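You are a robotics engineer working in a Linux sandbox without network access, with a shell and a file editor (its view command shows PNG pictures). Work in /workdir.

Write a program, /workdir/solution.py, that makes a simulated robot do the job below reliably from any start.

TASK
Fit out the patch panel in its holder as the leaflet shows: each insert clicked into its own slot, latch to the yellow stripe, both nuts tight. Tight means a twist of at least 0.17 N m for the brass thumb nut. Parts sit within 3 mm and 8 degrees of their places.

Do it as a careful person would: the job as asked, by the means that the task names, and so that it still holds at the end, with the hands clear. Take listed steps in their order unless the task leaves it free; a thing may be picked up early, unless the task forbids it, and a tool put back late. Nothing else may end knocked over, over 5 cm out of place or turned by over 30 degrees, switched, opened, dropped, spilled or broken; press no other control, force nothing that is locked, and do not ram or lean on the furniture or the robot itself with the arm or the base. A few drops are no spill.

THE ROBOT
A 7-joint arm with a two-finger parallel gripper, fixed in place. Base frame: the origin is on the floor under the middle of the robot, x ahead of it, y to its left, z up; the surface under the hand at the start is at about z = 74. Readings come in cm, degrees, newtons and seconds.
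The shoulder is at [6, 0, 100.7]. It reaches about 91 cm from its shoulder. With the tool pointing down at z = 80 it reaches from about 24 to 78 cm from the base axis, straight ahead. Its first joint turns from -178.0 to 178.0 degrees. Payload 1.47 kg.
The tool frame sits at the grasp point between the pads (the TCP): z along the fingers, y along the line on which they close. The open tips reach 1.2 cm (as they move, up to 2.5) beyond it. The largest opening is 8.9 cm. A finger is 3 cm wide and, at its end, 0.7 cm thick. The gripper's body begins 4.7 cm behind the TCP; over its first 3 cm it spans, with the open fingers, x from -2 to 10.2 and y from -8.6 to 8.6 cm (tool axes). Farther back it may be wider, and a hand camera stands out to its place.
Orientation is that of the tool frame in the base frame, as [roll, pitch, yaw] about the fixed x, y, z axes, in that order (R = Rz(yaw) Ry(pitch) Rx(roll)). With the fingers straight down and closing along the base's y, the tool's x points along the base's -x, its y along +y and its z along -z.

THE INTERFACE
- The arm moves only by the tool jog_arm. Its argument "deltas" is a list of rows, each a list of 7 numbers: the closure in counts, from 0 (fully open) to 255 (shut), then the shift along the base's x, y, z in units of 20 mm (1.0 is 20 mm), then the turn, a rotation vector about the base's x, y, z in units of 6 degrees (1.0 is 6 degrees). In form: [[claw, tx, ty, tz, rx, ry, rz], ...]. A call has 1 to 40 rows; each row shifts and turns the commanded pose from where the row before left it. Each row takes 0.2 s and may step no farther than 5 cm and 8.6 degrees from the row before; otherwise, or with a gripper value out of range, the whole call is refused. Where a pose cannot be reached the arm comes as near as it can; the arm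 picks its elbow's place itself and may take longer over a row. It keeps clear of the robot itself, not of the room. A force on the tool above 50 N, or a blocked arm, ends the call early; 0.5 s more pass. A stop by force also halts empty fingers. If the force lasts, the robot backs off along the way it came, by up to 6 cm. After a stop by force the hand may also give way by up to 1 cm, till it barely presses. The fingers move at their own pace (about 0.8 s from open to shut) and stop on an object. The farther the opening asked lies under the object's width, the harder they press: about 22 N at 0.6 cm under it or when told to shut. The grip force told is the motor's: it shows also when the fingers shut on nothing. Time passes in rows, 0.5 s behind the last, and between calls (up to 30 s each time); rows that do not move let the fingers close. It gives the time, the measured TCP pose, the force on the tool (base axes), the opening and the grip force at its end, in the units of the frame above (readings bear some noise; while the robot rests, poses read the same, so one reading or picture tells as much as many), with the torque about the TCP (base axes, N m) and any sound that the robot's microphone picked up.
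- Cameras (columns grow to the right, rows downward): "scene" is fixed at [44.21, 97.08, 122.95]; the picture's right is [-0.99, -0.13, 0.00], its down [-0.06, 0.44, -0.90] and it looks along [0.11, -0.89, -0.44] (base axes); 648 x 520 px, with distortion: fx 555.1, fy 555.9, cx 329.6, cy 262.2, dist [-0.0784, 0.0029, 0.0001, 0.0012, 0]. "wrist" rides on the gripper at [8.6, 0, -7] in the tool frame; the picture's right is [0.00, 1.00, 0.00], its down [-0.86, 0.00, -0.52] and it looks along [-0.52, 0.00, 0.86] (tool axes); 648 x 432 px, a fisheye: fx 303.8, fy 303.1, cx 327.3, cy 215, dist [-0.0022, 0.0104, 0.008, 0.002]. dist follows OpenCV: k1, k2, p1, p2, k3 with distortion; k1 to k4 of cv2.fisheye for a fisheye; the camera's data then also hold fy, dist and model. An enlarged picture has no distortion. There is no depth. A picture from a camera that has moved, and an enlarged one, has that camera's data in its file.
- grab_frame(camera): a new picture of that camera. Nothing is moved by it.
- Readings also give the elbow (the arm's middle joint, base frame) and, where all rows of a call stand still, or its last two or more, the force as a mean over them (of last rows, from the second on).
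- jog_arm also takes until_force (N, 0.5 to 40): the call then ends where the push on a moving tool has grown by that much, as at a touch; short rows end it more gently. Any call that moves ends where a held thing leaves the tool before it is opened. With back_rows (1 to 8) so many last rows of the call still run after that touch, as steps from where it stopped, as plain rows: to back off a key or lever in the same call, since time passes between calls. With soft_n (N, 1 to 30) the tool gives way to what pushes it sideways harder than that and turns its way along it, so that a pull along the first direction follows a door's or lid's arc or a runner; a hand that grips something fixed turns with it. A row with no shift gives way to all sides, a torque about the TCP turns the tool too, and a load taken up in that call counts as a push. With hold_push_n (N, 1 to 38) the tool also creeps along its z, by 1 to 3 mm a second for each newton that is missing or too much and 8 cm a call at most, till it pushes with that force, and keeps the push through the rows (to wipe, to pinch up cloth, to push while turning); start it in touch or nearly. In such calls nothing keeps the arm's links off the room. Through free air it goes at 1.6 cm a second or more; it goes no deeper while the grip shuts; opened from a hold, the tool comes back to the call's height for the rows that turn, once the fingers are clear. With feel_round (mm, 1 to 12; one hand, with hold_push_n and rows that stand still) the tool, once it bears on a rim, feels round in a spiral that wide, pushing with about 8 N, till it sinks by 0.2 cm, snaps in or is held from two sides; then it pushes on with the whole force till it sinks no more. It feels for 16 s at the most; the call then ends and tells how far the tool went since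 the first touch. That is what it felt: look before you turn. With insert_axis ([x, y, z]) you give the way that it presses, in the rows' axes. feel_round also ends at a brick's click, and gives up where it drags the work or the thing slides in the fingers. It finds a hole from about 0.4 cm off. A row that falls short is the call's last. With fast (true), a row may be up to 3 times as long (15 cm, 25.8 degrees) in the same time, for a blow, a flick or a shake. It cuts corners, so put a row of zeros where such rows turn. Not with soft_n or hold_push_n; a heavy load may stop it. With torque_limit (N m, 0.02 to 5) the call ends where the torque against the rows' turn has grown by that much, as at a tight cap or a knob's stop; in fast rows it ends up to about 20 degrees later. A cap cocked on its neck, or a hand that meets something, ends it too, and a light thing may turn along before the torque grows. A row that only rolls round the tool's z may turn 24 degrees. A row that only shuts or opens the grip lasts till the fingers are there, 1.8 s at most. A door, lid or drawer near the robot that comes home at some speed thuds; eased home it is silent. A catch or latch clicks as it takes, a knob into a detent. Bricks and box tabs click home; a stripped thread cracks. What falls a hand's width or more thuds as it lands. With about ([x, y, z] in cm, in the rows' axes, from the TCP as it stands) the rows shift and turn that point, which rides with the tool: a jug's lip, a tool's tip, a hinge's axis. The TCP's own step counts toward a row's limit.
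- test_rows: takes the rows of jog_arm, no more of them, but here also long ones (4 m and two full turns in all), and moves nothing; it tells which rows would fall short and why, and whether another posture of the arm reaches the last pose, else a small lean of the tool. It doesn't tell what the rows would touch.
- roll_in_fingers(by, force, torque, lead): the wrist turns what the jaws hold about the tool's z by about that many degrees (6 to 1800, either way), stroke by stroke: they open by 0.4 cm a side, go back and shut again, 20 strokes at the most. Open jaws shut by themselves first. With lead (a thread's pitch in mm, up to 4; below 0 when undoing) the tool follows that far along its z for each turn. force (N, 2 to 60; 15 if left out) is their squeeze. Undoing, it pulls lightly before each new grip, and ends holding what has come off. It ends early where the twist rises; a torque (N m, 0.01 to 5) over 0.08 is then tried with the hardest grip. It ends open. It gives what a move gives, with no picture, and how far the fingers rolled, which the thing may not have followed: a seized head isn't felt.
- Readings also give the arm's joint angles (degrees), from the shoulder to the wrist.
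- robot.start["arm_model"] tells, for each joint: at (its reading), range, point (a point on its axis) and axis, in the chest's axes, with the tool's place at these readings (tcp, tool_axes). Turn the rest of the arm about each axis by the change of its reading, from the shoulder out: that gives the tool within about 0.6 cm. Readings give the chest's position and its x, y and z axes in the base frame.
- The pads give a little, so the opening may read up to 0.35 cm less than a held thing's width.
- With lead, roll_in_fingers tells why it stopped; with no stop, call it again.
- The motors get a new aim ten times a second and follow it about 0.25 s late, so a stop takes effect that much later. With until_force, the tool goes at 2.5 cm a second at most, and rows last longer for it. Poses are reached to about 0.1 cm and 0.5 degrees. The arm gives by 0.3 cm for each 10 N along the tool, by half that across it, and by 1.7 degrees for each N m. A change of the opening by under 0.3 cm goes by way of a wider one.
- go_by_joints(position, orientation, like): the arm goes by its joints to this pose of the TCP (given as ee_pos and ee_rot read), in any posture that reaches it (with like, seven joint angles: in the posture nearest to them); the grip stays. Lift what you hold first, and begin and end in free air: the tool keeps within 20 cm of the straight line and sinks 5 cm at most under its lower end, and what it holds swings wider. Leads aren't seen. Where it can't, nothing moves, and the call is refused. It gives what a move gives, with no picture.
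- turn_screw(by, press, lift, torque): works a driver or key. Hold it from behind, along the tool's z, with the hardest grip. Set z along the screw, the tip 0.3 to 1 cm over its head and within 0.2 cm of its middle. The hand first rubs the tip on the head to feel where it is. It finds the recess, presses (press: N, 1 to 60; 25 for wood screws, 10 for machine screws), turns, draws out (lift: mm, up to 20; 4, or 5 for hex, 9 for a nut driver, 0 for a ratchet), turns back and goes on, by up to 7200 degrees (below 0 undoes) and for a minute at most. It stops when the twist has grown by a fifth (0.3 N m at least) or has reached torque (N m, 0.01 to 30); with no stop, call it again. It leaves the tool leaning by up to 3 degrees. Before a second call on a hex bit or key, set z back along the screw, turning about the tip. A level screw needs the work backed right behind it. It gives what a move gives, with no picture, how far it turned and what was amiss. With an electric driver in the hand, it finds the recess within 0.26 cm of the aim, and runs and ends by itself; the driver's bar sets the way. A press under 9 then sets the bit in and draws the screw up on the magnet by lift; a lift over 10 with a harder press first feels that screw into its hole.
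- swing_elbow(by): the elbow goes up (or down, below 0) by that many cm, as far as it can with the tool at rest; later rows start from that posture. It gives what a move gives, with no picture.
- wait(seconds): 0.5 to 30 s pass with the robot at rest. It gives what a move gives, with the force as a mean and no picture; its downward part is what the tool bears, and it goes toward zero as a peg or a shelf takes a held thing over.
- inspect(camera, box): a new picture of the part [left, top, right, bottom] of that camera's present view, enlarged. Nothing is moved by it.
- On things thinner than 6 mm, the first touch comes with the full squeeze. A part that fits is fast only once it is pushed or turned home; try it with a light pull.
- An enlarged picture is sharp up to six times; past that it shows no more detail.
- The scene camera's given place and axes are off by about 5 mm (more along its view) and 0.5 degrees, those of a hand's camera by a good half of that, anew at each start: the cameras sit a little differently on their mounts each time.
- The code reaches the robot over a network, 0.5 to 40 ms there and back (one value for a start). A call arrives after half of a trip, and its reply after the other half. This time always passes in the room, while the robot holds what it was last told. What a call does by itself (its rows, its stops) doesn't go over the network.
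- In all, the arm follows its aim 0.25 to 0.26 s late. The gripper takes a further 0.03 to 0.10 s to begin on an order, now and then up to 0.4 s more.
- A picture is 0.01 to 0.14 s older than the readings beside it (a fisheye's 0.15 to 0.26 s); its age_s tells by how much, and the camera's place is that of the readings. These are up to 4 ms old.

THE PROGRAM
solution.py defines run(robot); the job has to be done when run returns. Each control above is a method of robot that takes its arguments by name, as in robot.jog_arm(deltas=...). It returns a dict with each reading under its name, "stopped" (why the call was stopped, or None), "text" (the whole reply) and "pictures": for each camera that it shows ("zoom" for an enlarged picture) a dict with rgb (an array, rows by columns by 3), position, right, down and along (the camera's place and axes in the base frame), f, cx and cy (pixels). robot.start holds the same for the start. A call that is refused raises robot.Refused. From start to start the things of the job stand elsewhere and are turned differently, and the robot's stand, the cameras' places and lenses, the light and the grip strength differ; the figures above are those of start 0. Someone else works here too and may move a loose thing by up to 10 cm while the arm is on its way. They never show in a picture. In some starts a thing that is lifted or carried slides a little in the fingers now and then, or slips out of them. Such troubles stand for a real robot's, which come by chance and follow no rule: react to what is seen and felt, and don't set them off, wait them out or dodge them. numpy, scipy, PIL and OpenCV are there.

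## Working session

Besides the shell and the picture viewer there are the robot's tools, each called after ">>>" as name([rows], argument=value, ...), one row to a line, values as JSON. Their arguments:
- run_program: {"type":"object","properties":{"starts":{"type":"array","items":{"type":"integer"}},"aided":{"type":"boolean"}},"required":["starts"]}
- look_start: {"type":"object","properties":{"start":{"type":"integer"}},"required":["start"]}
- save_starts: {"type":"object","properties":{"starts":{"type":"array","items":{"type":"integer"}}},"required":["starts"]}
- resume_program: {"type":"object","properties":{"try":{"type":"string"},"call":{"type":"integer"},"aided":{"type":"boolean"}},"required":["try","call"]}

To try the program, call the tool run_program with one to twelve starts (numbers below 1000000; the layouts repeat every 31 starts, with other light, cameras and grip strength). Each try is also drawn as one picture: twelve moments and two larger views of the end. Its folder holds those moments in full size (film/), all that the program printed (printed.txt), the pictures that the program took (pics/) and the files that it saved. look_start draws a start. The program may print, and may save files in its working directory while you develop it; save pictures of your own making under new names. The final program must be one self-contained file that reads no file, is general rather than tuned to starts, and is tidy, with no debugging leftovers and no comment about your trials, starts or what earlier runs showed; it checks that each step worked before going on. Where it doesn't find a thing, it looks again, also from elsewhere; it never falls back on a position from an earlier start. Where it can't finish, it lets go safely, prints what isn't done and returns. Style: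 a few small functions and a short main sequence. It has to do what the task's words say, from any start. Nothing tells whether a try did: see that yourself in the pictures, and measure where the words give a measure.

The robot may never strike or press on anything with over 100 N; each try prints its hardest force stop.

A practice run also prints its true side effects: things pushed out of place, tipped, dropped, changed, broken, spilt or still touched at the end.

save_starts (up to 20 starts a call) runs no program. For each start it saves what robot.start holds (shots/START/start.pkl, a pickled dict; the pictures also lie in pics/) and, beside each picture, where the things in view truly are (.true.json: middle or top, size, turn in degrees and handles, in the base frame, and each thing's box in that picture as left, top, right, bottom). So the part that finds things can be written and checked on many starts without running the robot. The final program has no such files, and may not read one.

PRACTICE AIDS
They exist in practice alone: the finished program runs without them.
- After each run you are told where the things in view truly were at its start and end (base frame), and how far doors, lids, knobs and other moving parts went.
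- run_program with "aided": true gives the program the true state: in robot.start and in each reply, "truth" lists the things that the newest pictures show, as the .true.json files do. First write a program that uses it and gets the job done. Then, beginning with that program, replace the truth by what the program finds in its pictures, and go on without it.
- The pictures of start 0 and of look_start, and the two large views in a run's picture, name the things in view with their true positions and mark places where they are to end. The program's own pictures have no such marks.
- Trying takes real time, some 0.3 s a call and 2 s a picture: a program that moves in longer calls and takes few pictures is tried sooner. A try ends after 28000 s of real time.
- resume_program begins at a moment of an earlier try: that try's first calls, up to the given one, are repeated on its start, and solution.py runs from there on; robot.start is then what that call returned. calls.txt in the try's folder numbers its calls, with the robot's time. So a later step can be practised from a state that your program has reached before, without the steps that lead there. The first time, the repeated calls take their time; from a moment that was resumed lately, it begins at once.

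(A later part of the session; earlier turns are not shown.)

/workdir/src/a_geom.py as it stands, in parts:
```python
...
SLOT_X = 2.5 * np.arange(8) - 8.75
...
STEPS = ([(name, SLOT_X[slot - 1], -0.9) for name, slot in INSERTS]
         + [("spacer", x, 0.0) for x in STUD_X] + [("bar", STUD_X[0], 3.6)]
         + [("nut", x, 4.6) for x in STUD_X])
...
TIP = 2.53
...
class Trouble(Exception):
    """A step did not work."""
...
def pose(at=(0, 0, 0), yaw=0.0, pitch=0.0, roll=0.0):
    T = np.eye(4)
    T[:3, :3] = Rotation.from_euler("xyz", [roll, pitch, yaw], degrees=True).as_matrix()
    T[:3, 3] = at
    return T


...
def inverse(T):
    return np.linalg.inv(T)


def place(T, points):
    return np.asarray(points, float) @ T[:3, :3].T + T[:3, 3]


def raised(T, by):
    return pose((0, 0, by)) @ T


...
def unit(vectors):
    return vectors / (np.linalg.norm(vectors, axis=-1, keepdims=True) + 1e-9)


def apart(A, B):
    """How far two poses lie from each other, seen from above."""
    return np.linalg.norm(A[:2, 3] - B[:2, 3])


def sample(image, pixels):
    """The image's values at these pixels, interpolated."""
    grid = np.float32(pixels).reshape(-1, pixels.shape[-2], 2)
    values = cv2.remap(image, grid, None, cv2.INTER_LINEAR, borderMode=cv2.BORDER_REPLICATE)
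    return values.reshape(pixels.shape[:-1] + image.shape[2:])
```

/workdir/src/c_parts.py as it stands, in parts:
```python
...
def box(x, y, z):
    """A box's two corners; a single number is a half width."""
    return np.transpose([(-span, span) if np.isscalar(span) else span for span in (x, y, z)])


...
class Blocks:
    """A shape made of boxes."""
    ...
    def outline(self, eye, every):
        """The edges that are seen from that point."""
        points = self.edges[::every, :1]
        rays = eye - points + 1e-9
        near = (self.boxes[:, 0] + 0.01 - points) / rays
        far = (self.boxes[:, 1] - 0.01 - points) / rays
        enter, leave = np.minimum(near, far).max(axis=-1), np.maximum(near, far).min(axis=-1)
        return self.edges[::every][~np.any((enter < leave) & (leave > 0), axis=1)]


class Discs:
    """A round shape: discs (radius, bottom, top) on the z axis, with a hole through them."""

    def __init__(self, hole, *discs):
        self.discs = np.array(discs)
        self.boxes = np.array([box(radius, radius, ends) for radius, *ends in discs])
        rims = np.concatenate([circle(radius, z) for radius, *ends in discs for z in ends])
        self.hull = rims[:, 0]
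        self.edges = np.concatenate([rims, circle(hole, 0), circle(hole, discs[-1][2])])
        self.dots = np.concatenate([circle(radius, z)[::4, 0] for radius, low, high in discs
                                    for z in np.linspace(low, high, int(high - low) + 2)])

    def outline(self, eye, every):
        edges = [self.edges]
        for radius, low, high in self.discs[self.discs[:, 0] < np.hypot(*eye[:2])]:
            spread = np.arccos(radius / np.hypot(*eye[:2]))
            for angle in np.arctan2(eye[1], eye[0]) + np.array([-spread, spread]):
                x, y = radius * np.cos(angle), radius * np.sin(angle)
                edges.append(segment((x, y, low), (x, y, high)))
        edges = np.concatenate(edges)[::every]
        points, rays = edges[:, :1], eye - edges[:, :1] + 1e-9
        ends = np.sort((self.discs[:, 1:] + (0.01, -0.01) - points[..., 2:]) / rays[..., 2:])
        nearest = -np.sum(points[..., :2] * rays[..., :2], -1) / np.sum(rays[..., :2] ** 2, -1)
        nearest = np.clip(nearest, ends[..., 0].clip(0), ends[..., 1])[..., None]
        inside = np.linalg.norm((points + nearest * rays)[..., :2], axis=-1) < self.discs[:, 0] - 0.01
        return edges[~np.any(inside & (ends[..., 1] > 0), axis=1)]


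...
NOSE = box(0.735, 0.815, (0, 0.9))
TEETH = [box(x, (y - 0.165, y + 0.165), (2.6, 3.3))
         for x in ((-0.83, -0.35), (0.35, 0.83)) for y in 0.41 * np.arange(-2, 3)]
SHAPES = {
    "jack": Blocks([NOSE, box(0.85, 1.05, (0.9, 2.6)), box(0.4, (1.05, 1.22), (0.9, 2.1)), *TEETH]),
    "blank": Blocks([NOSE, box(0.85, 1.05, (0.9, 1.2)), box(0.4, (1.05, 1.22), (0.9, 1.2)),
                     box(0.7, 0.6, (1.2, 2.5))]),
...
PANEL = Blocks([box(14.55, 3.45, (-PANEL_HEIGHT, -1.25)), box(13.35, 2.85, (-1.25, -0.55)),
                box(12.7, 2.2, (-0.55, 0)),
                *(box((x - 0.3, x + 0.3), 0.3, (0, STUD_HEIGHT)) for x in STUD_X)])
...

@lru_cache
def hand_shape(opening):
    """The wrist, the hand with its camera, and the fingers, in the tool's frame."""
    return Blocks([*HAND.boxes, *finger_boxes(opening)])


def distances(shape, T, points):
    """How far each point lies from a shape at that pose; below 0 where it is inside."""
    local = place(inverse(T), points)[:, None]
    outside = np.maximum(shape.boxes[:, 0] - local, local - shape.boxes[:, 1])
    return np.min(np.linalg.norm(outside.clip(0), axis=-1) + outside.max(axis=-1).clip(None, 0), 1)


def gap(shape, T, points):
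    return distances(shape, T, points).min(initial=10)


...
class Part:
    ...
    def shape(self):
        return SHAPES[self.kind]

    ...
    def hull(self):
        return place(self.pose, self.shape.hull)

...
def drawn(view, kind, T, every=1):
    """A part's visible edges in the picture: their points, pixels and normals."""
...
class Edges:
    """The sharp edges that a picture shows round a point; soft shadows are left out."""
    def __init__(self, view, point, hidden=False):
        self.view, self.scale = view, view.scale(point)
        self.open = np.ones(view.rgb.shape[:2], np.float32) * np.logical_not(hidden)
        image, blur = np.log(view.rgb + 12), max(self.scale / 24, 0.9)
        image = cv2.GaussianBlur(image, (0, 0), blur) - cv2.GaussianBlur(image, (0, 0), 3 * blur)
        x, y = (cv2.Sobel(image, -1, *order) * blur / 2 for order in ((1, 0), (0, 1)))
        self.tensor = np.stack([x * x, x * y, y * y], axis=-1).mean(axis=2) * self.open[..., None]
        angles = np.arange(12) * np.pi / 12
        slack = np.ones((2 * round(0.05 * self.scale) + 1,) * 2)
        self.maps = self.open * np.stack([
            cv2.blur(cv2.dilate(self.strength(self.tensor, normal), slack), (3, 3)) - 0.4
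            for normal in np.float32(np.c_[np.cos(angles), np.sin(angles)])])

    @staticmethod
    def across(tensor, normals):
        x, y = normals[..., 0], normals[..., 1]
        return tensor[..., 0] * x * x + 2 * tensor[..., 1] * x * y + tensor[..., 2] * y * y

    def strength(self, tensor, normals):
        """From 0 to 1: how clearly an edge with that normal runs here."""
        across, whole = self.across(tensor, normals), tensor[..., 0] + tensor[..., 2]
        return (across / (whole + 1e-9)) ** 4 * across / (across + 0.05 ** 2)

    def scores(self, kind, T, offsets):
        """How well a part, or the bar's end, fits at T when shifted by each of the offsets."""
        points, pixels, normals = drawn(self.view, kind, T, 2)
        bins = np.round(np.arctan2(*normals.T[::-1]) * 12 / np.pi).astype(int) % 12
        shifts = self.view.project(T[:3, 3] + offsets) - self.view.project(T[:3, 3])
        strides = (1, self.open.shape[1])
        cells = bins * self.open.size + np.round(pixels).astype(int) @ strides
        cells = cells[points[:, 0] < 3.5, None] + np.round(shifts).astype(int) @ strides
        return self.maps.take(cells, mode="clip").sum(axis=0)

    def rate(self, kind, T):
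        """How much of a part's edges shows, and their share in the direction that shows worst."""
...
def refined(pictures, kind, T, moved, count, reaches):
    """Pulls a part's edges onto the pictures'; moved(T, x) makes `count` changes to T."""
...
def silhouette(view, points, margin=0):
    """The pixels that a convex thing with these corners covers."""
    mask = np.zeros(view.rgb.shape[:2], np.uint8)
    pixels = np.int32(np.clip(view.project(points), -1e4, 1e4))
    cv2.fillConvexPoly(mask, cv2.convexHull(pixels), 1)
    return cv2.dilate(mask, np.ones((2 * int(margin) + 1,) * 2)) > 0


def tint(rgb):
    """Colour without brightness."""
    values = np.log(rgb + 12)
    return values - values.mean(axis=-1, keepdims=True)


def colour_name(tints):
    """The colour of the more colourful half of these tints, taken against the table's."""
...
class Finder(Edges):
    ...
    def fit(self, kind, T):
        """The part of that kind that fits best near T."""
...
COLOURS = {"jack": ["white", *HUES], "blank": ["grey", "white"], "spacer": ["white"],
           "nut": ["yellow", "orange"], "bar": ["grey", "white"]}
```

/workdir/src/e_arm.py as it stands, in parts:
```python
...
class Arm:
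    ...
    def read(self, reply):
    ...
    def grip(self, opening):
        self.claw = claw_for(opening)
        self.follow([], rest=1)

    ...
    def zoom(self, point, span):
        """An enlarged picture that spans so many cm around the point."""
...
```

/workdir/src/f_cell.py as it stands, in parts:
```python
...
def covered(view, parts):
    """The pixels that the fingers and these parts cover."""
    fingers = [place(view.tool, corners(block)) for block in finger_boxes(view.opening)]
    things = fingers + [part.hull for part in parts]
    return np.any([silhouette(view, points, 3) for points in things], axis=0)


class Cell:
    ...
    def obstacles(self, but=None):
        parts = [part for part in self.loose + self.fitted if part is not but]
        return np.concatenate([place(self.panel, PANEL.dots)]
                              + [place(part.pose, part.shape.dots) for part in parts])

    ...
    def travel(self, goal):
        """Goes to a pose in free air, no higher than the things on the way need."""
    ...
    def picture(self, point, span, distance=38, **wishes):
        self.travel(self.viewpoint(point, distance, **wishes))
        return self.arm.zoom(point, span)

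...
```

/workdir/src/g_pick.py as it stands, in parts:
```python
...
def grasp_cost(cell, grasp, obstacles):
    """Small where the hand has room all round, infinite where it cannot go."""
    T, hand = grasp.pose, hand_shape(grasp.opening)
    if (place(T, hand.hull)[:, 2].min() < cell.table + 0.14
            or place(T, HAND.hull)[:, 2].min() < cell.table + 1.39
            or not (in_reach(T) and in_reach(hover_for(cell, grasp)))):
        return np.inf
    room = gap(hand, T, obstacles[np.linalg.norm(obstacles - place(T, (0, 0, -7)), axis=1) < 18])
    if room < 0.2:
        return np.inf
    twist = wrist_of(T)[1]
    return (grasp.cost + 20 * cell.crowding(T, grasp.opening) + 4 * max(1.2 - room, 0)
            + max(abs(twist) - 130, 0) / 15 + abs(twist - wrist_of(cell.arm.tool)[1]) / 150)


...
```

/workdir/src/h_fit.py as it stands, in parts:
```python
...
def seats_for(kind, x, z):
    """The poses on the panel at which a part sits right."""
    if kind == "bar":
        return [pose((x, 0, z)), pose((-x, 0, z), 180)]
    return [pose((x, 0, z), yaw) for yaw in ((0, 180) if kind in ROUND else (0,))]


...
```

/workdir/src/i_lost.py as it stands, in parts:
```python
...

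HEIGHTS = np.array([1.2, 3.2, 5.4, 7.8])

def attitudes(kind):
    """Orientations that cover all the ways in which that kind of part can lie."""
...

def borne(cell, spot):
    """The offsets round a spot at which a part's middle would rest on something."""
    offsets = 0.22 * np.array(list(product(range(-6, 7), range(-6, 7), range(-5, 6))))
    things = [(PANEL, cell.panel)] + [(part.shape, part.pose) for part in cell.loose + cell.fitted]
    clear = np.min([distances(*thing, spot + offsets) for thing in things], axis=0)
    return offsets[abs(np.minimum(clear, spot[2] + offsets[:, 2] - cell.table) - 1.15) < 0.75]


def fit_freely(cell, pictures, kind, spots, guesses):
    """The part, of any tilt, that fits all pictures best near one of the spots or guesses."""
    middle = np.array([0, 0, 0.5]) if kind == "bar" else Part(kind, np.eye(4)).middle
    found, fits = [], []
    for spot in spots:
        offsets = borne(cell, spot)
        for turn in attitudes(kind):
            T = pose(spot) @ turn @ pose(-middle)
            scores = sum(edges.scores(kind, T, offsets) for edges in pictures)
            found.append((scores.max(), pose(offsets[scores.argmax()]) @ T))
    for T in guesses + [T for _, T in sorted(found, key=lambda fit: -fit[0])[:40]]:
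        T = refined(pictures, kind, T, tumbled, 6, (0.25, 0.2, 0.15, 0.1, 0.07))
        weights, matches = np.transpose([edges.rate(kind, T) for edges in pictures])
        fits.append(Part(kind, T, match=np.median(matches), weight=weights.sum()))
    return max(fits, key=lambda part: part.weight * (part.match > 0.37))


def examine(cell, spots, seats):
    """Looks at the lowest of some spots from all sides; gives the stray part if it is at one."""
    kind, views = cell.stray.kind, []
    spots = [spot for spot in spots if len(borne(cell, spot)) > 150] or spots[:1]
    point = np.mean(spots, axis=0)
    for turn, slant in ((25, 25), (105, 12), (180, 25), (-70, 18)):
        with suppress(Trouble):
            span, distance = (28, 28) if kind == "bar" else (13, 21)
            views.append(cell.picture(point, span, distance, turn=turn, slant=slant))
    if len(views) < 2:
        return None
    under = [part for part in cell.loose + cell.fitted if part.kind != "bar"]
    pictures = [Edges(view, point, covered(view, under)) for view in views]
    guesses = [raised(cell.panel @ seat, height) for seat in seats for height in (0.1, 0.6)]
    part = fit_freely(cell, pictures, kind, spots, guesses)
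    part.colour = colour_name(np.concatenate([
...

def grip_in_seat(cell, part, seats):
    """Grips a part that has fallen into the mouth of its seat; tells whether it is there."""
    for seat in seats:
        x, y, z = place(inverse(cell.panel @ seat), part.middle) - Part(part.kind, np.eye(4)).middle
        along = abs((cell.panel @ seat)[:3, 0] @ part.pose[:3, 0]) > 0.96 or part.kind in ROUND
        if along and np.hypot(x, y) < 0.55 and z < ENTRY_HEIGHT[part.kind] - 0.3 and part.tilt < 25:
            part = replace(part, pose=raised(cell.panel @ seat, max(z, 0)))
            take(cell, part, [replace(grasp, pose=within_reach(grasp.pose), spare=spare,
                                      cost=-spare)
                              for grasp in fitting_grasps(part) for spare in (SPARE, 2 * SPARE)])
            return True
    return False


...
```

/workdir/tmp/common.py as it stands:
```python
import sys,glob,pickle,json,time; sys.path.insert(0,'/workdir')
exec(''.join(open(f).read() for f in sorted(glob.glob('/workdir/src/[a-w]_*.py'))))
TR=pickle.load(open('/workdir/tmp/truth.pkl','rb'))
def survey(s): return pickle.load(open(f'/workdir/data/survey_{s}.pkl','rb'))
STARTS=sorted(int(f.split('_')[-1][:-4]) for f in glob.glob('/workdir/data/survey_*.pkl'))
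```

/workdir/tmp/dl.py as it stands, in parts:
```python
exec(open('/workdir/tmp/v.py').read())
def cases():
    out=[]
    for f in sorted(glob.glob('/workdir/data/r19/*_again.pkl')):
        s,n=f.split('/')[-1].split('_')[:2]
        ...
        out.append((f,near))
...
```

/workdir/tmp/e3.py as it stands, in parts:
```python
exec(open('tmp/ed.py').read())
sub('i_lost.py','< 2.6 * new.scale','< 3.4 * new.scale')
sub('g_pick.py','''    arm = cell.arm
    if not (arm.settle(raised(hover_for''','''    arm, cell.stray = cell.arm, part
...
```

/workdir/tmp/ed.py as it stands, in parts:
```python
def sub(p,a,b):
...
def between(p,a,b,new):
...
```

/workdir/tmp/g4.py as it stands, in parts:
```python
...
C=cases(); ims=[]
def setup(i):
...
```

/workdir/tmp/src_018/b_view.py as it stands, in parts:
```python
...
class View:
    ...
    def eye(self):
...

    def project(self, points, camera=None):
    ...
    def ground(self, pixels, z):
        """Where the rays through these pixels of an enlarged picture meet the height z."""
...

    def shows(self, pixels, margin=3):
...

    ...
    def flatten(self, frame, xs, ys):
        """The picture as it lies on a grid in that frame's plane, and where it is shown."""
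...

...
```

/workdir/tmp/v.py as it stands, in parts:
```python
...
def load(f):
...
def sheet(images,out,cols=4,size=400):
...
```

View /workdir/tmp/o.png

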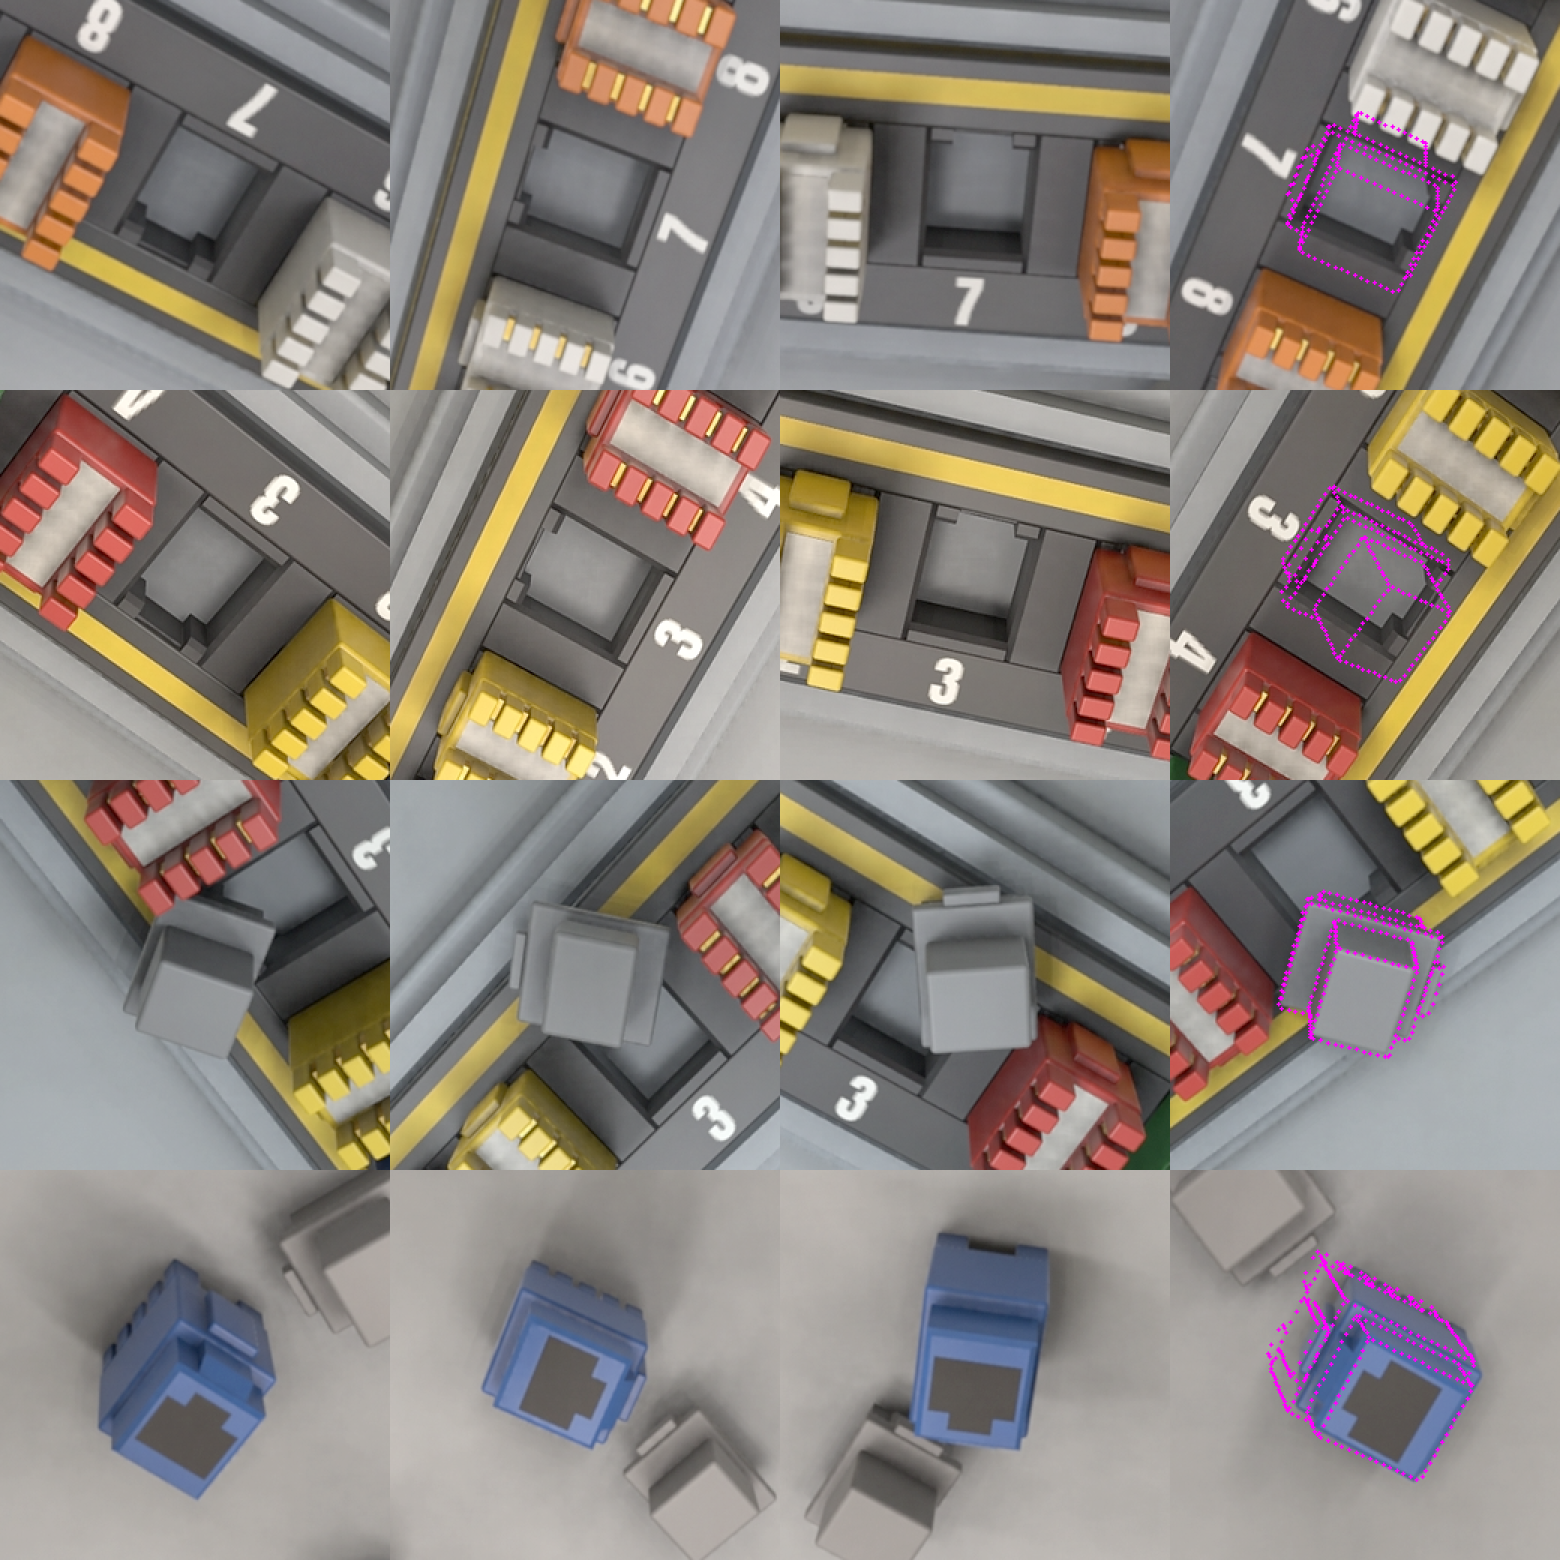

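```bash
cd /workdir && cat > tmp/g7.py <<'EOF'
exec(open('/workdir/tmp/v.py').read())
ims=[]
for f in sorted(glob.glob('data/r21/s194_v0232_*near.pkl')):
    d=load(f); v=d['view']; t=[t for t in d['truth'] if 'blue' in t['name'] and 'jack' in t['name']][0]
    g=np.arange(-1,1,.005)
    T=pose((*t['centre'][:2],77.3),t['yaw'])
    im=v.flatten(T,g,g)[0]; im[::40]*=.7; im[:,::40]*=.7; ims.append(255*(im/255)**.7)
print(t); sheet(ims,'tmp/o.png',4,400)
EOF
python tmp/g7.py
```

```text
{'name': 'blue keystone jack', 'centre': [53.4, 11.8, 75.6], 'size': [1.7, 2.3, 3.3], 'yaw': -86.0, 'tilt': 180, 'foot_top_z': [74.0, 77.3]}
```

View /workdir/tmp/o.png

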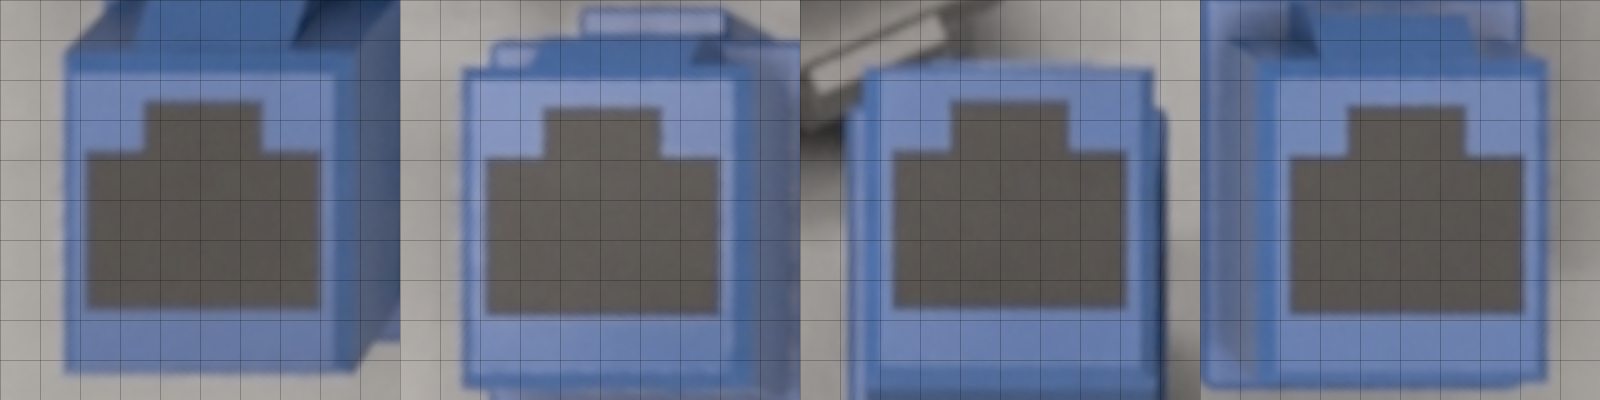

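```bash
cd /workdir && cat > tmp/e4.py <<'EOF'
exec(open('tmp/ed.py').read())
sub('c_parts.py','''TEETH = [''','''PORT = box(0.58, (-0.43, 0.35), (0, 0.2))
TEETH = [''')
sub('c_parts.py','''    "jack": Blocks([NOSE, box(0.85, 1.05, (0.9, 2.6)), box(0.4, (1.05, 1.22), (0.9, 2.1)), *TEETH]),
''','''    "jack": Blocks([NOSE, PORT, box(0.85, 1.05, (0.9, 2.6)), box(0.4, (1.05, 1.22), (0.9, 2.1)),
                    *TEETH]),
''')
between('c_parts.py','''        points = self.edges[::every, :1]
        rays = eye - points + 1e-9''','''

class Discs''','''        points = self.edges[::every, 0].T[:, None]
        rays = eye[:, None, None] - points + 1e-9
        near = (self.boxes[:, 0].T[..., None] + 0.01 - points) / rays
        far = (self.boxes[:, 1].T[..., None] - 0.01 - points) / rays
        enter, leave = np.minimum(near, far).max(axis=0), np.maximum(near, far).min(axis=0)
        return self.edges[::every][~np.any((enter < leave) & (leave > 0), axis=0)]
''')
between('c_parts.py','''        angles = np.arange(12) * np.pi / 12''','''
    @staticmethod''','''        slack = np.ones((2 * round(0.05 * self.scale) + 1,) * 2)
        self.maps = np.zeros((12, *self.open.shape), np.float32)
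        for layer, angle in zip(self.maps, np.arange(12) * np.pi / 12):
            strength = self.strength(self.tensor, np.float32([np.cos(angle), np.sin(angle)]))
            layer += self.open * (cv2.blur(cv2.dilate(strength, slack), (3, 3)) - 0.4)
''')
sub('c_parts.py','''    def scores(self, kind, T, offsets):
        """How well a part, or the bar's end, fits at T when shifted by each of the offsets."""
        points, pixels, normals = drawn(self.view, kind, T, 2)''','''    def scores(self, kind, T, offsets, every=2):
        """How well a part, or the bar's end, fits at T when shifted by each of the offsets."""
        points, pixels, normals = drawn(self.view, kind, T, every)''')
sub('g_pick.py','''    room = gap(hand, T, obstacles[np.linalg.norm(obstacles - place(T, (0, 0, -7)), axis=1) < 18])
''','''    near = obstacles[np.linalg.norm(obstacles - place(T, (0, 0, -7)), axis=1) < 18]
    room = min(gap(hand, T, near), gap(between_pads(grasp.opening), T, near) + 0.1)
''')
sub('c_parts.py','''def distances(''','''@lru_cache
def between_pads(opening):
    return Blocks([box(1.5, opening / 2, (TIP - 4.2, TIP))])


def distances(''')
between('i_lost.py','def borne(','def grip_in_seat','''def borne(cell, spot):
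    """The points round a spot at which a part's middle would rest on something."""
    points = spot + 0.22 * np.array(list(product(range(-6, 7), range(-6, 7), range(-5, 5))))
    things = [(PANEL, cell.panel)] + [(part.shape, part.pose) for part in cell.loose + cell.fitted]
    clear = np.min([distances(*thing, points) for thing in things], axis=0)
    return points[abs(np.minimum(clear, points[:, 2] - cell.table) - 1.15) < 0.75]


def fit_freely(pictures, kind, points, guesses):
    """The parts, of any tilt, that fit the pictures at one of the points or guesses; best first."""
    middle = np.array([0, 0, 0.5]) if kind == "bar" else Part(kind, np.eye(4)).middle
    centre, found, fits = points.mean(axis=0), [], []
    for turn in attitudes(kind):
        T = turn @ pose(-middle)
        scores = sum(edges.scores(kind, pose(centre) @ T, points - centre, 3) for edges in pictures)
        found.append((scores.max(), pose(points[scores.argmax()]) @ T))
    for T in guesses + [T for _, T in sorted(found, key=lambda fit: -fit[0])[:40]]:
        T = refined(pictures, kind, T, tumbled, 6, (0.25, 0.2, 0.15, 0.1, 0.07))
        weights, matches = np.transpose([edges.rate(kind, T) for edges in pictures])
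        fits.append(Part(kind, T, match=np.median(matches), weight=weights.sum()))
    return sorted((part for part in fits if part.match > 0.37), key=lambda part: -part.weight)


def examine(cell, spots, seats, news=None):
    """Looks at some spots from all sides; gives the stray part if it is at one of them."""
    kind, views = cell.stray.kind, []
    points = np.concatenate([borne(cell, spot) for spot in spots])
    if not len(points):
        return None
    centre = points.mean(axis=0)
    for turn, slant in ((25, 25), (105, 12), (180, 25), (-70, 18)):
        with suppress(Trouble):
            span, distance = (28, 28) if kind == "bar" else (13, 21)
            views.append(cell.picture(centre, span, distance, turn=turn, slant=slant))
    if len(views) < 2:
        return None
    under = [part for part in cell.loose + cell.fitted if part.kind != "bar"]
    pictures = [Edges(view, centre, covered(view, under)) for view in views]
    guesses = [raised(cell.panel @ seat, height) for seat in seats for height in (0.1, 0.6)
               if apart(cell.panel @ seat, pose(centre)) < 2.5]
    fits = fit_freely(pictures, kind, points, guesses)
    part = next((part for part in fits if not news or news.confirm(part)), None)
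    if not part:
        return None
    part.colour = colour_name(np.concatenate([
        tint(edges.view.rgb[silhouette(edges.view, part.hull) & (edges.open > 0)])
        for edges in pictures]) - cell.table_tint)
    if kind in ("spacer", "bar") and part.tilt > 90:
        part.pose = part.pose @ pose((0, 0, part.shape.hull[:, 2].max()), roll=180)
    return part if part.name == cell.stray.name and part.colour in COLOURS[kind] else None


class News(Edges):
    """The edges that one of the first pictures shows in addition when it is taken again."""

    def __init__(self, cell, before):
        self.table, point = cell.table, before.subject[0]
        cell.travel(before.tool)
        cell.arm.grip(before.opening)
        view = cell.arm.zoom(*before.subject)
        super().__init__(view, point, covered(view, cell.loose + cell.fitted))
        alike = [part for part in cell.first_parts if part.name == cell.stray.name]
        old = Edges(before, point, covered(before, alike))
        self.pixels = np.dstack(np.meshgrid(*map(np.arange, view.rgb.shape[1::-1])))
        then = before.project(view.ground(self.pixels, self.table + 1))
        for layer, old_layer in zip(self.maps, old.maps):
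            known = cv2.dilate(sample(old_layer + 0.4 * old.open, then), np.ones((3, 3)))
            layer[:] = (layer + 0.4 * self.open - 1.5 * known).clip(0) * before.shows(then)

    def share(self, part):
        points = drawn(self.view, part.kind, part.pose)[0]
        return self.scores(part.kind, part.pose, np.zeros((1, 3)), 1)[0] / np.sum(points[:, 0] < 3.5)

    def confirm(self, part):
        return self.share(part) > 0.1

    def places(self, gather):
        """For each of the clearest changes, the spots on its line of sight."""
        layers = np.array([cv2.GaussianBlur(layer, (0, 0), 0.6 * self.scale) for layer in self.maps])
        layers.sort(axis=0)
        fresh, found = layers[:9].mean(axis=0), []
        while fresh.max() > 0.06 and len(found) < 3:
            pixel = self.pixels.reshape(-1, 2)[fresh.argmax()]
            for _ in range(4 if gather else 1):
                near = np.linalg.norm(self.pixels - pixel, axis=-1) < 3.4 * self.scale
                pixel = np.average(self.pixels[near], 0, (fresh[near] - 0.03).clip(1e-6))
            fresh[near] = 0
            found.append([self.view.ground(pixel, self.table + height) for height in HEIGHTS])
        return found


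def track_down(cell, seats):
    """Finds the stray part where the table has changed, or under where it was last."""
    stray = cell.stray
    last = stray.pose[:3, 3] if stray.kind == "bar" else stray.middle
    under = [np.r_[last[:2], cell.table + height] for height in HEIGHTS]
    if stray.hull[:, 2].min() < cell.table + 0.6 and (part := examine(cell, under[:1], seats)):
        return part
    tiles = sorted(cell.first_views, key=lambda view: np.linalg.norm(view.subject[0] - last))
    for before in tiles:
        with suppress(Trouble):
            news = News(cell, before)
            for spots in news.places(stray.kind != "bar") + [under] * (before is tiles[0]):
                if part := examine(cell, spots, seats, news):
                    return part
    raise Trouble(f"the {stray.name} is nowhere to be seen")


''')
sub('i_lost.py','HEIGHTS = np.array([1.2, 3.2, 5.4, 7.8])','HEIGHTS = (1.3, 3.5, 5.7, 7.9)')
EOF
python tmp/e4.py
cat > tmp/g8.py <<'EOF'
# offline: whole search on the recorded drops
exec(open('/workdir/tmp/g4.py').read().split("if __name__")[0])
import resource
res={}
for i in (range(int(sys.argv[1]),len(C),2) if len(sys.argv)==2 else map(int,sys.argv[1:])):
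    d,c,before=setup(i); t0=time.time(); N=News(c,before); kind=c.stray.kind; R=N.places(kind!='bar'); at=np.array(d['t']['centre'])
    if kind=='bar': at=load(C[i][1][0])['aim']
    def off(sp):
        a,b=sp[0],sp[-1]; return float(np.linalg.norm(np.cross(unit(b-a),at-a)))
    out=f"{i} {d['name']} tilt {d['t']['tilt']} uvz {place(inverse(c.panel),at).round(1)} places {[round(off(sp),1) for sp in R]}"
    false=[N.share(Part('blank',c.panel@pose((x,0,z),0,0,r))) for x in SLOT_X for z,r in ((-.9,0),(-.6,0),(1.1,180)) 
           if min(np.linalg.norm(p-place(c.panel,(x,0,0))) for p in [at]+[q.middle for q in c.fitted])>2.4 and N.view.shows(N.view.project(place(c.panel,(x,0,0))),30)]
    sp=min(R,key=off) if R and min(map(off,R))<2.5 else [np.r_[at[:2]+.4,c.table+h] for h in HEIGHTS]
    vs=iter([load(g)['view'] for g in C[i][1]]); c.picture=lambda *a,**k:next(vs)
    seats=[s for n,x,z in STEPS if n==d['name'] for s in seats_for(kind,x,z)]
    p=examine(c,sp,seats); res[i]=p and p.pose
    if p: out+=f" -> tilt {p.tilt:.0f} err {np.linalg.norm(p.middle-d['t']['centre']):.2f} m {p.match:.2f} share {N.share(p):.2f}"
    else: out+=' -> NONE'
    print(out,'false %.2f'%max(false+[0]),f'{time.time()-t0:.0f}s',resource.getrusage(0).ru_maxrss//1024,flush=True)
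pickle.dump(res,open(f'tmp/free{sys.argv[1]}.pkl','wb'))
EOF
(OMP_NUM_THREADS=1 nohup python tmp/g8.py 0 > tmp/g8_0.out 2>&1 &); (OMP_NUM_THREADS=1 nohup python tmp/g8.py 1 > tmp/g8_1.out 2>&1 &); sleep 560; cat tmp/g8_?.out | wc -l
```

```text
47
```

```bash
cd /workdir; while pgrep -f g8.py >/dev/null; do sleep 5; done; sort -n tmp/g8_?.out | sed 's/  */ /g; s/places//; s/uvz//' | cut -c1-130
```

```text
0 blue jack tilt 90  [-2.9 13.5 -1.4]  [0.5, 22.3] -> tilt 89 err 0.12 m 0.53 share 0.50 false 0.00 38s 358
1 orange jack tilt 0  [ 2.7 -5.3 -0.6]  [0.2, 14.9, 19.5] -> tilt 0 err 0.09 m 0.57 share 0.68 false 0.00 38s 358
2 blank tilt 116  [-6.6 6.7 -1.2]  [0.2, 6.2, 24.2] -> tilt 115 err 0.18 m 0.60 share 0.70 false 0.00 27s 358
3 blank tilt 117  [8.6 0. 0.7]  [14.2, 0.2, 13.3] -> tilt 119 err 0.10 m 0.55 share 0.25 false 0.01 28s 358
4 spacer tilt 90  [-3.1 -5.9 -1.6]  [0.4, 23.6, 15.1] -> tilt 90 err 0.09 m 0.62 share 0.81 false 0.01 10s 374
5 spacer tilt 0  [-7.3 -6. -0.4]  [0.1, 4.3, 4.8] -> tilt 0 err 0.10 m 0.64 share 0.88 false 0.00 10s 373
6 bar tilt 5  [-10.6 -7.8 -0.2]  [18.2, 0.2, 3.8] -> tilt 5 err 0.09 m 0.59 share 0.60 false 0.00 16s 374
7 nut tilt 180  [-10.5 -7.4 -1.5]  [18.9, 5.2, 0.9] -> tilt 178 err 0.12 m 0.74 share 0.18 false 0.00 11s 373
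8 red jack tilt 90  [ 19.6 -20.4 -1.1]  [0.2] -> tilt 90 err 0.22 m 0.54 share 0.65 false 0.00 31s 374
9 blue jack tilt 90  [-10.4 -12. -1.1]  [0.2, 28.0] -> tilt 90 err 0.09 m 0.51 share 0.77 false 0.00 33s 373
10 orange jack tilt 90  [-21.6 -16.5 -1.4]  [0.1, 18.7, 11.2] -> tilt 90 err 0.07 m 0.57 share 0.73 false 0.04 27s 374
11 green jack tilt 90  [ 17.9 -20.5 -1.1]  [2.6, 0.8, 5.0] -> tilt 90 err 0.09 m 0.55 share 0.30 false 0.00 28s 373
12 spacer tilt 0  [-10.3 7.6 -0.4]  [0.2, 10.9, 18.0] -> tilt 0 err 0.05 m 0.60 share 0.79 false 0.00 10s 374
13 spacer tilt 0  [11.2 -0. 1.8]  [16.2, 24.8, 0.5] -> tilt 1 err 0.13 m 0.82 share 0.31 false 0.01 14s 373
14 bar tilt 0  [-12.6 -5.2 -0.2]  [0.8, 5.6, 8.6] -> tilt 0 err 0.05 m 0.70 share 0.90 false 0.00 16s 374
15 nut tilt 40  [-36.8 3.3 -1.3]  [0.3, 29.0, 30.5] -> tilt 42 err 0.10 m 0.82 share 0.62 false 0.00 12s 373
16 nut tilt 0  [ 46.4 -10.1 -1.5]  [28.3] -> tilt 3 err 0.08 m 0.80 share 0.00 false 0.00 11s 374
17 blank tilt 0  [16.1 5.2 -1.1]  [14.9, 0.1, 23.8] -> tilt 0 err 0.11 m 0.58 share 0.70 false 0.01 26s 373
18 blank tilt 35  [6.5 0.1 0.7]  [22.6, 0.4] -> tilt 34 err 0.09 m 0.52 share 0.21 false 0.00 40s 374
19 spacer tilt 0  [-11.3 -0. 1.7]  [13.6, 0.3] -> NONE false 0.00 14s 373
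20 spacer tilt 90  [18. -1.6 -1.7]  [20.1, 0.2, 21.4] -> tilt 90 err 0.12 m 0.66 share 0.85 false 0.00 11s 374
21 bar tilt 0  [10.5 -4.1 -0.2]  [27.3, 21.6, 0.7] -> tilt 2 err 0.23 m 0.58 share 0.65 false 0.00 19s 375
22 nut tilt 0  [-20.9 -5.8 -1.6]  [22.8, 0.1] -> tilt 1 err 0.08 m 0.81 share 0.93 false 0.00 12s 374
23 nut tilt 180  [37.3 -1.3 -1.6]  [0.4, 30.3, 21.5] -> tilt 179 err 0.04 m 0.76 share 0.70 false 0.00 11s 375
24 blank tilt 116  [ 5.8 10.5 -1.3]  [0.6, 17.8, 16.3] -> tilt 114 err 0.24 m 0.51 share 0.39 false 0.00 25s 374
25 blank tilt 109  [-13.1 28.5 -1.2]  [17.1, 27.0, 30.2] -> NONE false 0.00 27s 375
26 spacer tilt 0  [-18.8 -7.1 -0.5]  [18.5, 0.2, 21.2] -> tilt 0 err 0.09 m 0.64 share 0.64 false 0.00 9s 374
27 spacer tilt 90  [ 9.9 -9.5 -1.7]  [0.2, 29.8, 18.2] -> tilt 90 err 0.21 m 0.60 share 0.84 false 0.00 10s 375
28 bar tilt 0  [-6.4 -8.6 -0.2]  [0.6, 14.5, 14.6] -> tilt 1 err 0.04 m 0.61 share 0.93 false 0.00 17s 374
29 nut tilt 0  [-8. 11.2 -1.6]  [0.2, 27.3, 25.6] -> tilt 2 err 0.16 m 0.82 share 0.67 false 0.00 10s 375
30 nut tilt 40  [14.5 -7.7 -1.4]  [24.2, 24.2, 0.2] -> tilt 42 err 0.18 m 0.76 share 0.85 false 0.00 9s 374
31 red jack tilt 90  [ -3. -19.1 -1.4]  [0.3, 5.9] -> tilt 89 err 0.08 m 0.53 share 0.75 false 0.00 42s 375
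32 yellow jack tilt 90  [ 1.7 -17.5 -1.1]  [0.4, 3.9, 5.2] -> tilt 91 err 0.03 m 0.58 share 0.75 false 0.00 51s 374
33 green jack tilt 90  [-0.8 7.2 -1.4]  [16.6, 0.1, 21.7] -> tilt 88 err 0.05 m 0.58 share 0.82 false 0.01 40s 375
34 blank tilt 180  [ 4.8 -4.7 -1. ]  [23.9, 0.3, 10.4] -> tilt 179 err 0.02 m 0.54 share 0.73 false 0.01 31s 374
35 blank tilt 0  [-24. -12.1 -1. ]  [17.8, 0.3, 16.5] -> tilt 1 err 0.05 m 0.58 share 0.77 false 0.00 28s 375
36 nut tilt 0  [-7.6 -8.3 -1.5]  [20.9, 10.6, 0.1] -> tilt 3 err 0.06 m 0.81 share 0.80 false 0.03 13s 374
37 nut tilt 0  [11.3 0.1 5.9]  [12.2, 0.8, 21.9] -> NONE false 0.03 16s 377
38 green jack tilt 61  [1.5 0.4 1. ]  [18.4, 0.7] -> NONE false 0.01 57s 374
39 blank tilt 23  [-3.6 -0.2 0.8]  [15.8] -> tilt 19 err 0.15 m 0.41 share 0.02 false 0.00 35s 377
40 blank tilt 14  [6.5 0.3 0.7]  [22.2, 0.4] -> tilt 7 err 0.12 m 0.44 share 0.22 false 0.00 35s 374
41 nut tilt 40  [ 7.7 -11.4 -1.3]  [0.1] -> tilt 42 err 0.08 m 0.70 share 0.82 false 0.00 10s 377
42 nut tilt 0  [-8.7 -9. -1.5]  [21.8, 0.1] -> tilt 1 err 0.07 m 0.82 share 0.92 false 0.00 13s 374
43 red jack tilt 180  [-20.8 -7.2 -0.7]  [21.3, 0.0, 19.6] -> tilt 180 err 0.07 m 0.59 share 0.76 false 0.00 33s 377
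44 blue jack tilt 64  [-0.2 -4.2 -0.6]  [0.5, 20.5] -> tilt 63 err 0.10 m 0.48 share 0.60 false 0.00 49s 374
45 blank tilt 107  [ 8. -5. -1.]  [0.2, 6.7, 25.9] -> tilt 107 err 0.03 m 0.51 share 0.51 false 0.01 33s 377
46 nut tilt 90  [-10. 0.2 5.7]  [0.7, 12.7, 10.3] -> NONE false 0.01 18s 374
47 nut tilt 40  [14.9 11.5 -1.4]  [10.0, 20.7, 0.2] -> tilt 41 err 0.08 m 0.77 share 0.44 false 0.01 15s 377
48 yellow jack tilt 90  [ 1.6 -10.2 -1.4]  [0.4] -> tilt 88 err 0.07 m 0.55 share 0.72 false 0.00 41s 374
49 orange jack tilt 90  [-22.6 -8.4 -1.4]  [23.3, 0.7, 20.1] -> tilt 90 err 0.09 m 0.53 share 0.77 false 0.00 43s 377
50 blank tilt 97  [ 19.8 -14.8 -1.4]  [0.2, 15.0, 21.0] -> tilt 97 err 0.18 m 0.60 share 0.72 false 0.14 26s 374
51 blank tilt 90  [ 7.9 -7. -1.4]  [26.4, 0.3, 8.7] -> tilt 89 err 0.10 m 0.57 share 0.81 false 0.00 28s 377
52 nut tilt 0  [-15.1 7.4 -1.5]  [12.7, 23.3, 21.4] -> tilt 15 err 0.24 m 0.66 share 0.00 false 0.01 13s 374
53 nut tilt 0  [21.9 7.2 -1.5]  [20.3, 0.0, 15.0] -> tilt 2 err 0.10 m 0.78 share 0.86 false 0.00 13s 377
54 yellow jack tilt 90  [-12.5 -12.8 -1.2]  [0.2, 26.2, 11.5] -> tilt 90 err 0.08 m 0.55 share 0.74 false 0.15 34s 374
55 white jack tilt 90  [5.7 0.5 0.7]  [20.7, 0.2, 22.6] -> tilt 90 err 0.11 m 0.53 share 0.36 false 0.00 39s 377
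56 blank tilt 116  [-8. -8.1 -1.3]  [0.1, 5.4, 7.3] -> tilt 115 err 0.23 m 0.60 share 0.80 false 0.00 22s 374
57 nut tilt 40  [-18.6 8.9 -1.4]  [16.4, 0.1, 22.0] -> tilt 42 err 0.11 m 0.82 share 0.93 false 0.01 10s 377
58 nut tilt 180  [30.1 7.9 -1.6]  [0.1, 19.8, 16.9] -> tilt 179 err 0.04 m 0.79 share 0.92 false 0.00 10s 374
59 red jack tilt 0  [-27.5 5.9 -0.7]  [21.7, 0.3, 12.4] -> tilt 0 err 0.09 m 0.58 share 0.80 false 0.00 32s 377
60 white jack tilt 90  [ 18.6 -12.1 -1.5]  [0.3, 14.5] -> tilt 92 err 0.08 m 0.54 share 0.68 false 0.00 31s 374
61 blank tilt 90  [ -5.6 -15. -1.5]  [0.1] -> tilt 90 err 0.07 m 0.58 share 0.76 false 0.00 20s 377
62 blank tilt 90  [25. 4.1 -1.5]  [0.2] -> tilt 90 err 0.10 m 0.56 share 0.79 false 0.00 22s 374
63 nut tilt 0  [2.2 0.1 5.2]  [0.9, 15.7, 15.8] -> NONE false 0.01 13s 377
64 nut tilt 90  [-21.2 -7.7 -1.1]  [21.5, 0.1, 20.1] -> tilt 90 err 0.04 m 0.67 share 0.84 false 0.00 10s 374
65 blue jack tilt 14  [-8.7 -0.2 1. ]  [0.1] -> NONE false 0.00 46s 377
66 blank tilt 95  [ 37.1 -18.3 -1.5]  [0.2] -> tilt 96 err 0.08 m 0.58 share 0.74 false 0.00 20s 374
67 blank tilt 97  [-20.4 -17.5 -1.5]  [0.2, 18.5, 18.7] -> tilt 96 err 0.07 m 0.54 share 0.76 false 0.00 21s 377
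68 nut tilt 180  [-24.8 -17.8 -1.6]  [0.1, 16.1, 22.1] -> tilt 179 err 0.04 m 0.79 share 0.90 false 0.00 10s 374
69 nut tilt 180  [10.7 13. -1.6]  [0.4, 13.1, 32.2] -> tilt 179 err 0.07 m 0.75 share 0.68 false 0.02 10s 377
70 orange jack tilt 0  [ 7.1 -0.5 1.6]  [13.2, 22.9, 0.3] -> NONE false 0.00 32s 374
71 blank tilt 0  [-3.8 0. 0.4]  [16.3, 20.4] -> tilt 1 err 0.10 m 0.56 share 0.08 false 0.00 30s 377
72 spacer tilt 90  [ 2.2 -5.7 -1.7]  [23.5, 20.6, 0.5] -> tilt 89 err 0.16 m 0.72 share 0.76 false 0.00 14s 374
73 bar tilt 3  [11.2 -0.2 -0.2]  [16.8, 26.7, 8.4] -> tilt 56 err 2.45 m 0.40 share 0.00 false 0.00 25s 377
74 nut tilt 0  [-14.4 -14.4 -1.6]  [25.3, 0.0, 13.7] -> tilt 2 err 0.11 m 0.81 share 0.83 false 0.00 13s 374
75 nut tilt 180  [11.9 10.8 -1.6]  [10.6, 0.1, 28.9] -> tilt 179 err 0.09 m 0.82 share 0.87 false 0.00 13s 377
```

```bash
cd /workdir && cat > tmp/g9.py <<'EOF'
exec(open('/workdir/tmp/g4.py').read().split("if __name__")[0])
ims=[]
for i in map(int,sys.argv[1:]):
    d,c,before=setup(i); at=np.array(d['t']['centre']); v=d['view']
    q=np.int32(v.project(at)).clip(60,588); ims.append(v.rgb[q[1]-60:q[1]+60,q[0]-60:q[0]+60])
    for g in C[i][1]:
        v=load(g)['view']; q=np.int32(v.project(at)).clip(170,478); ims.append(v.rgb[q[1]-170:q[1]+170,q[0]-170:q[0]+170])
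sheet([255*(i/255)**.7 for i in ims],'tmp/o.png',5,260)
EOF
python tmp/g9.py 38 65 70 63 39 71
```

```text
(no output)
```

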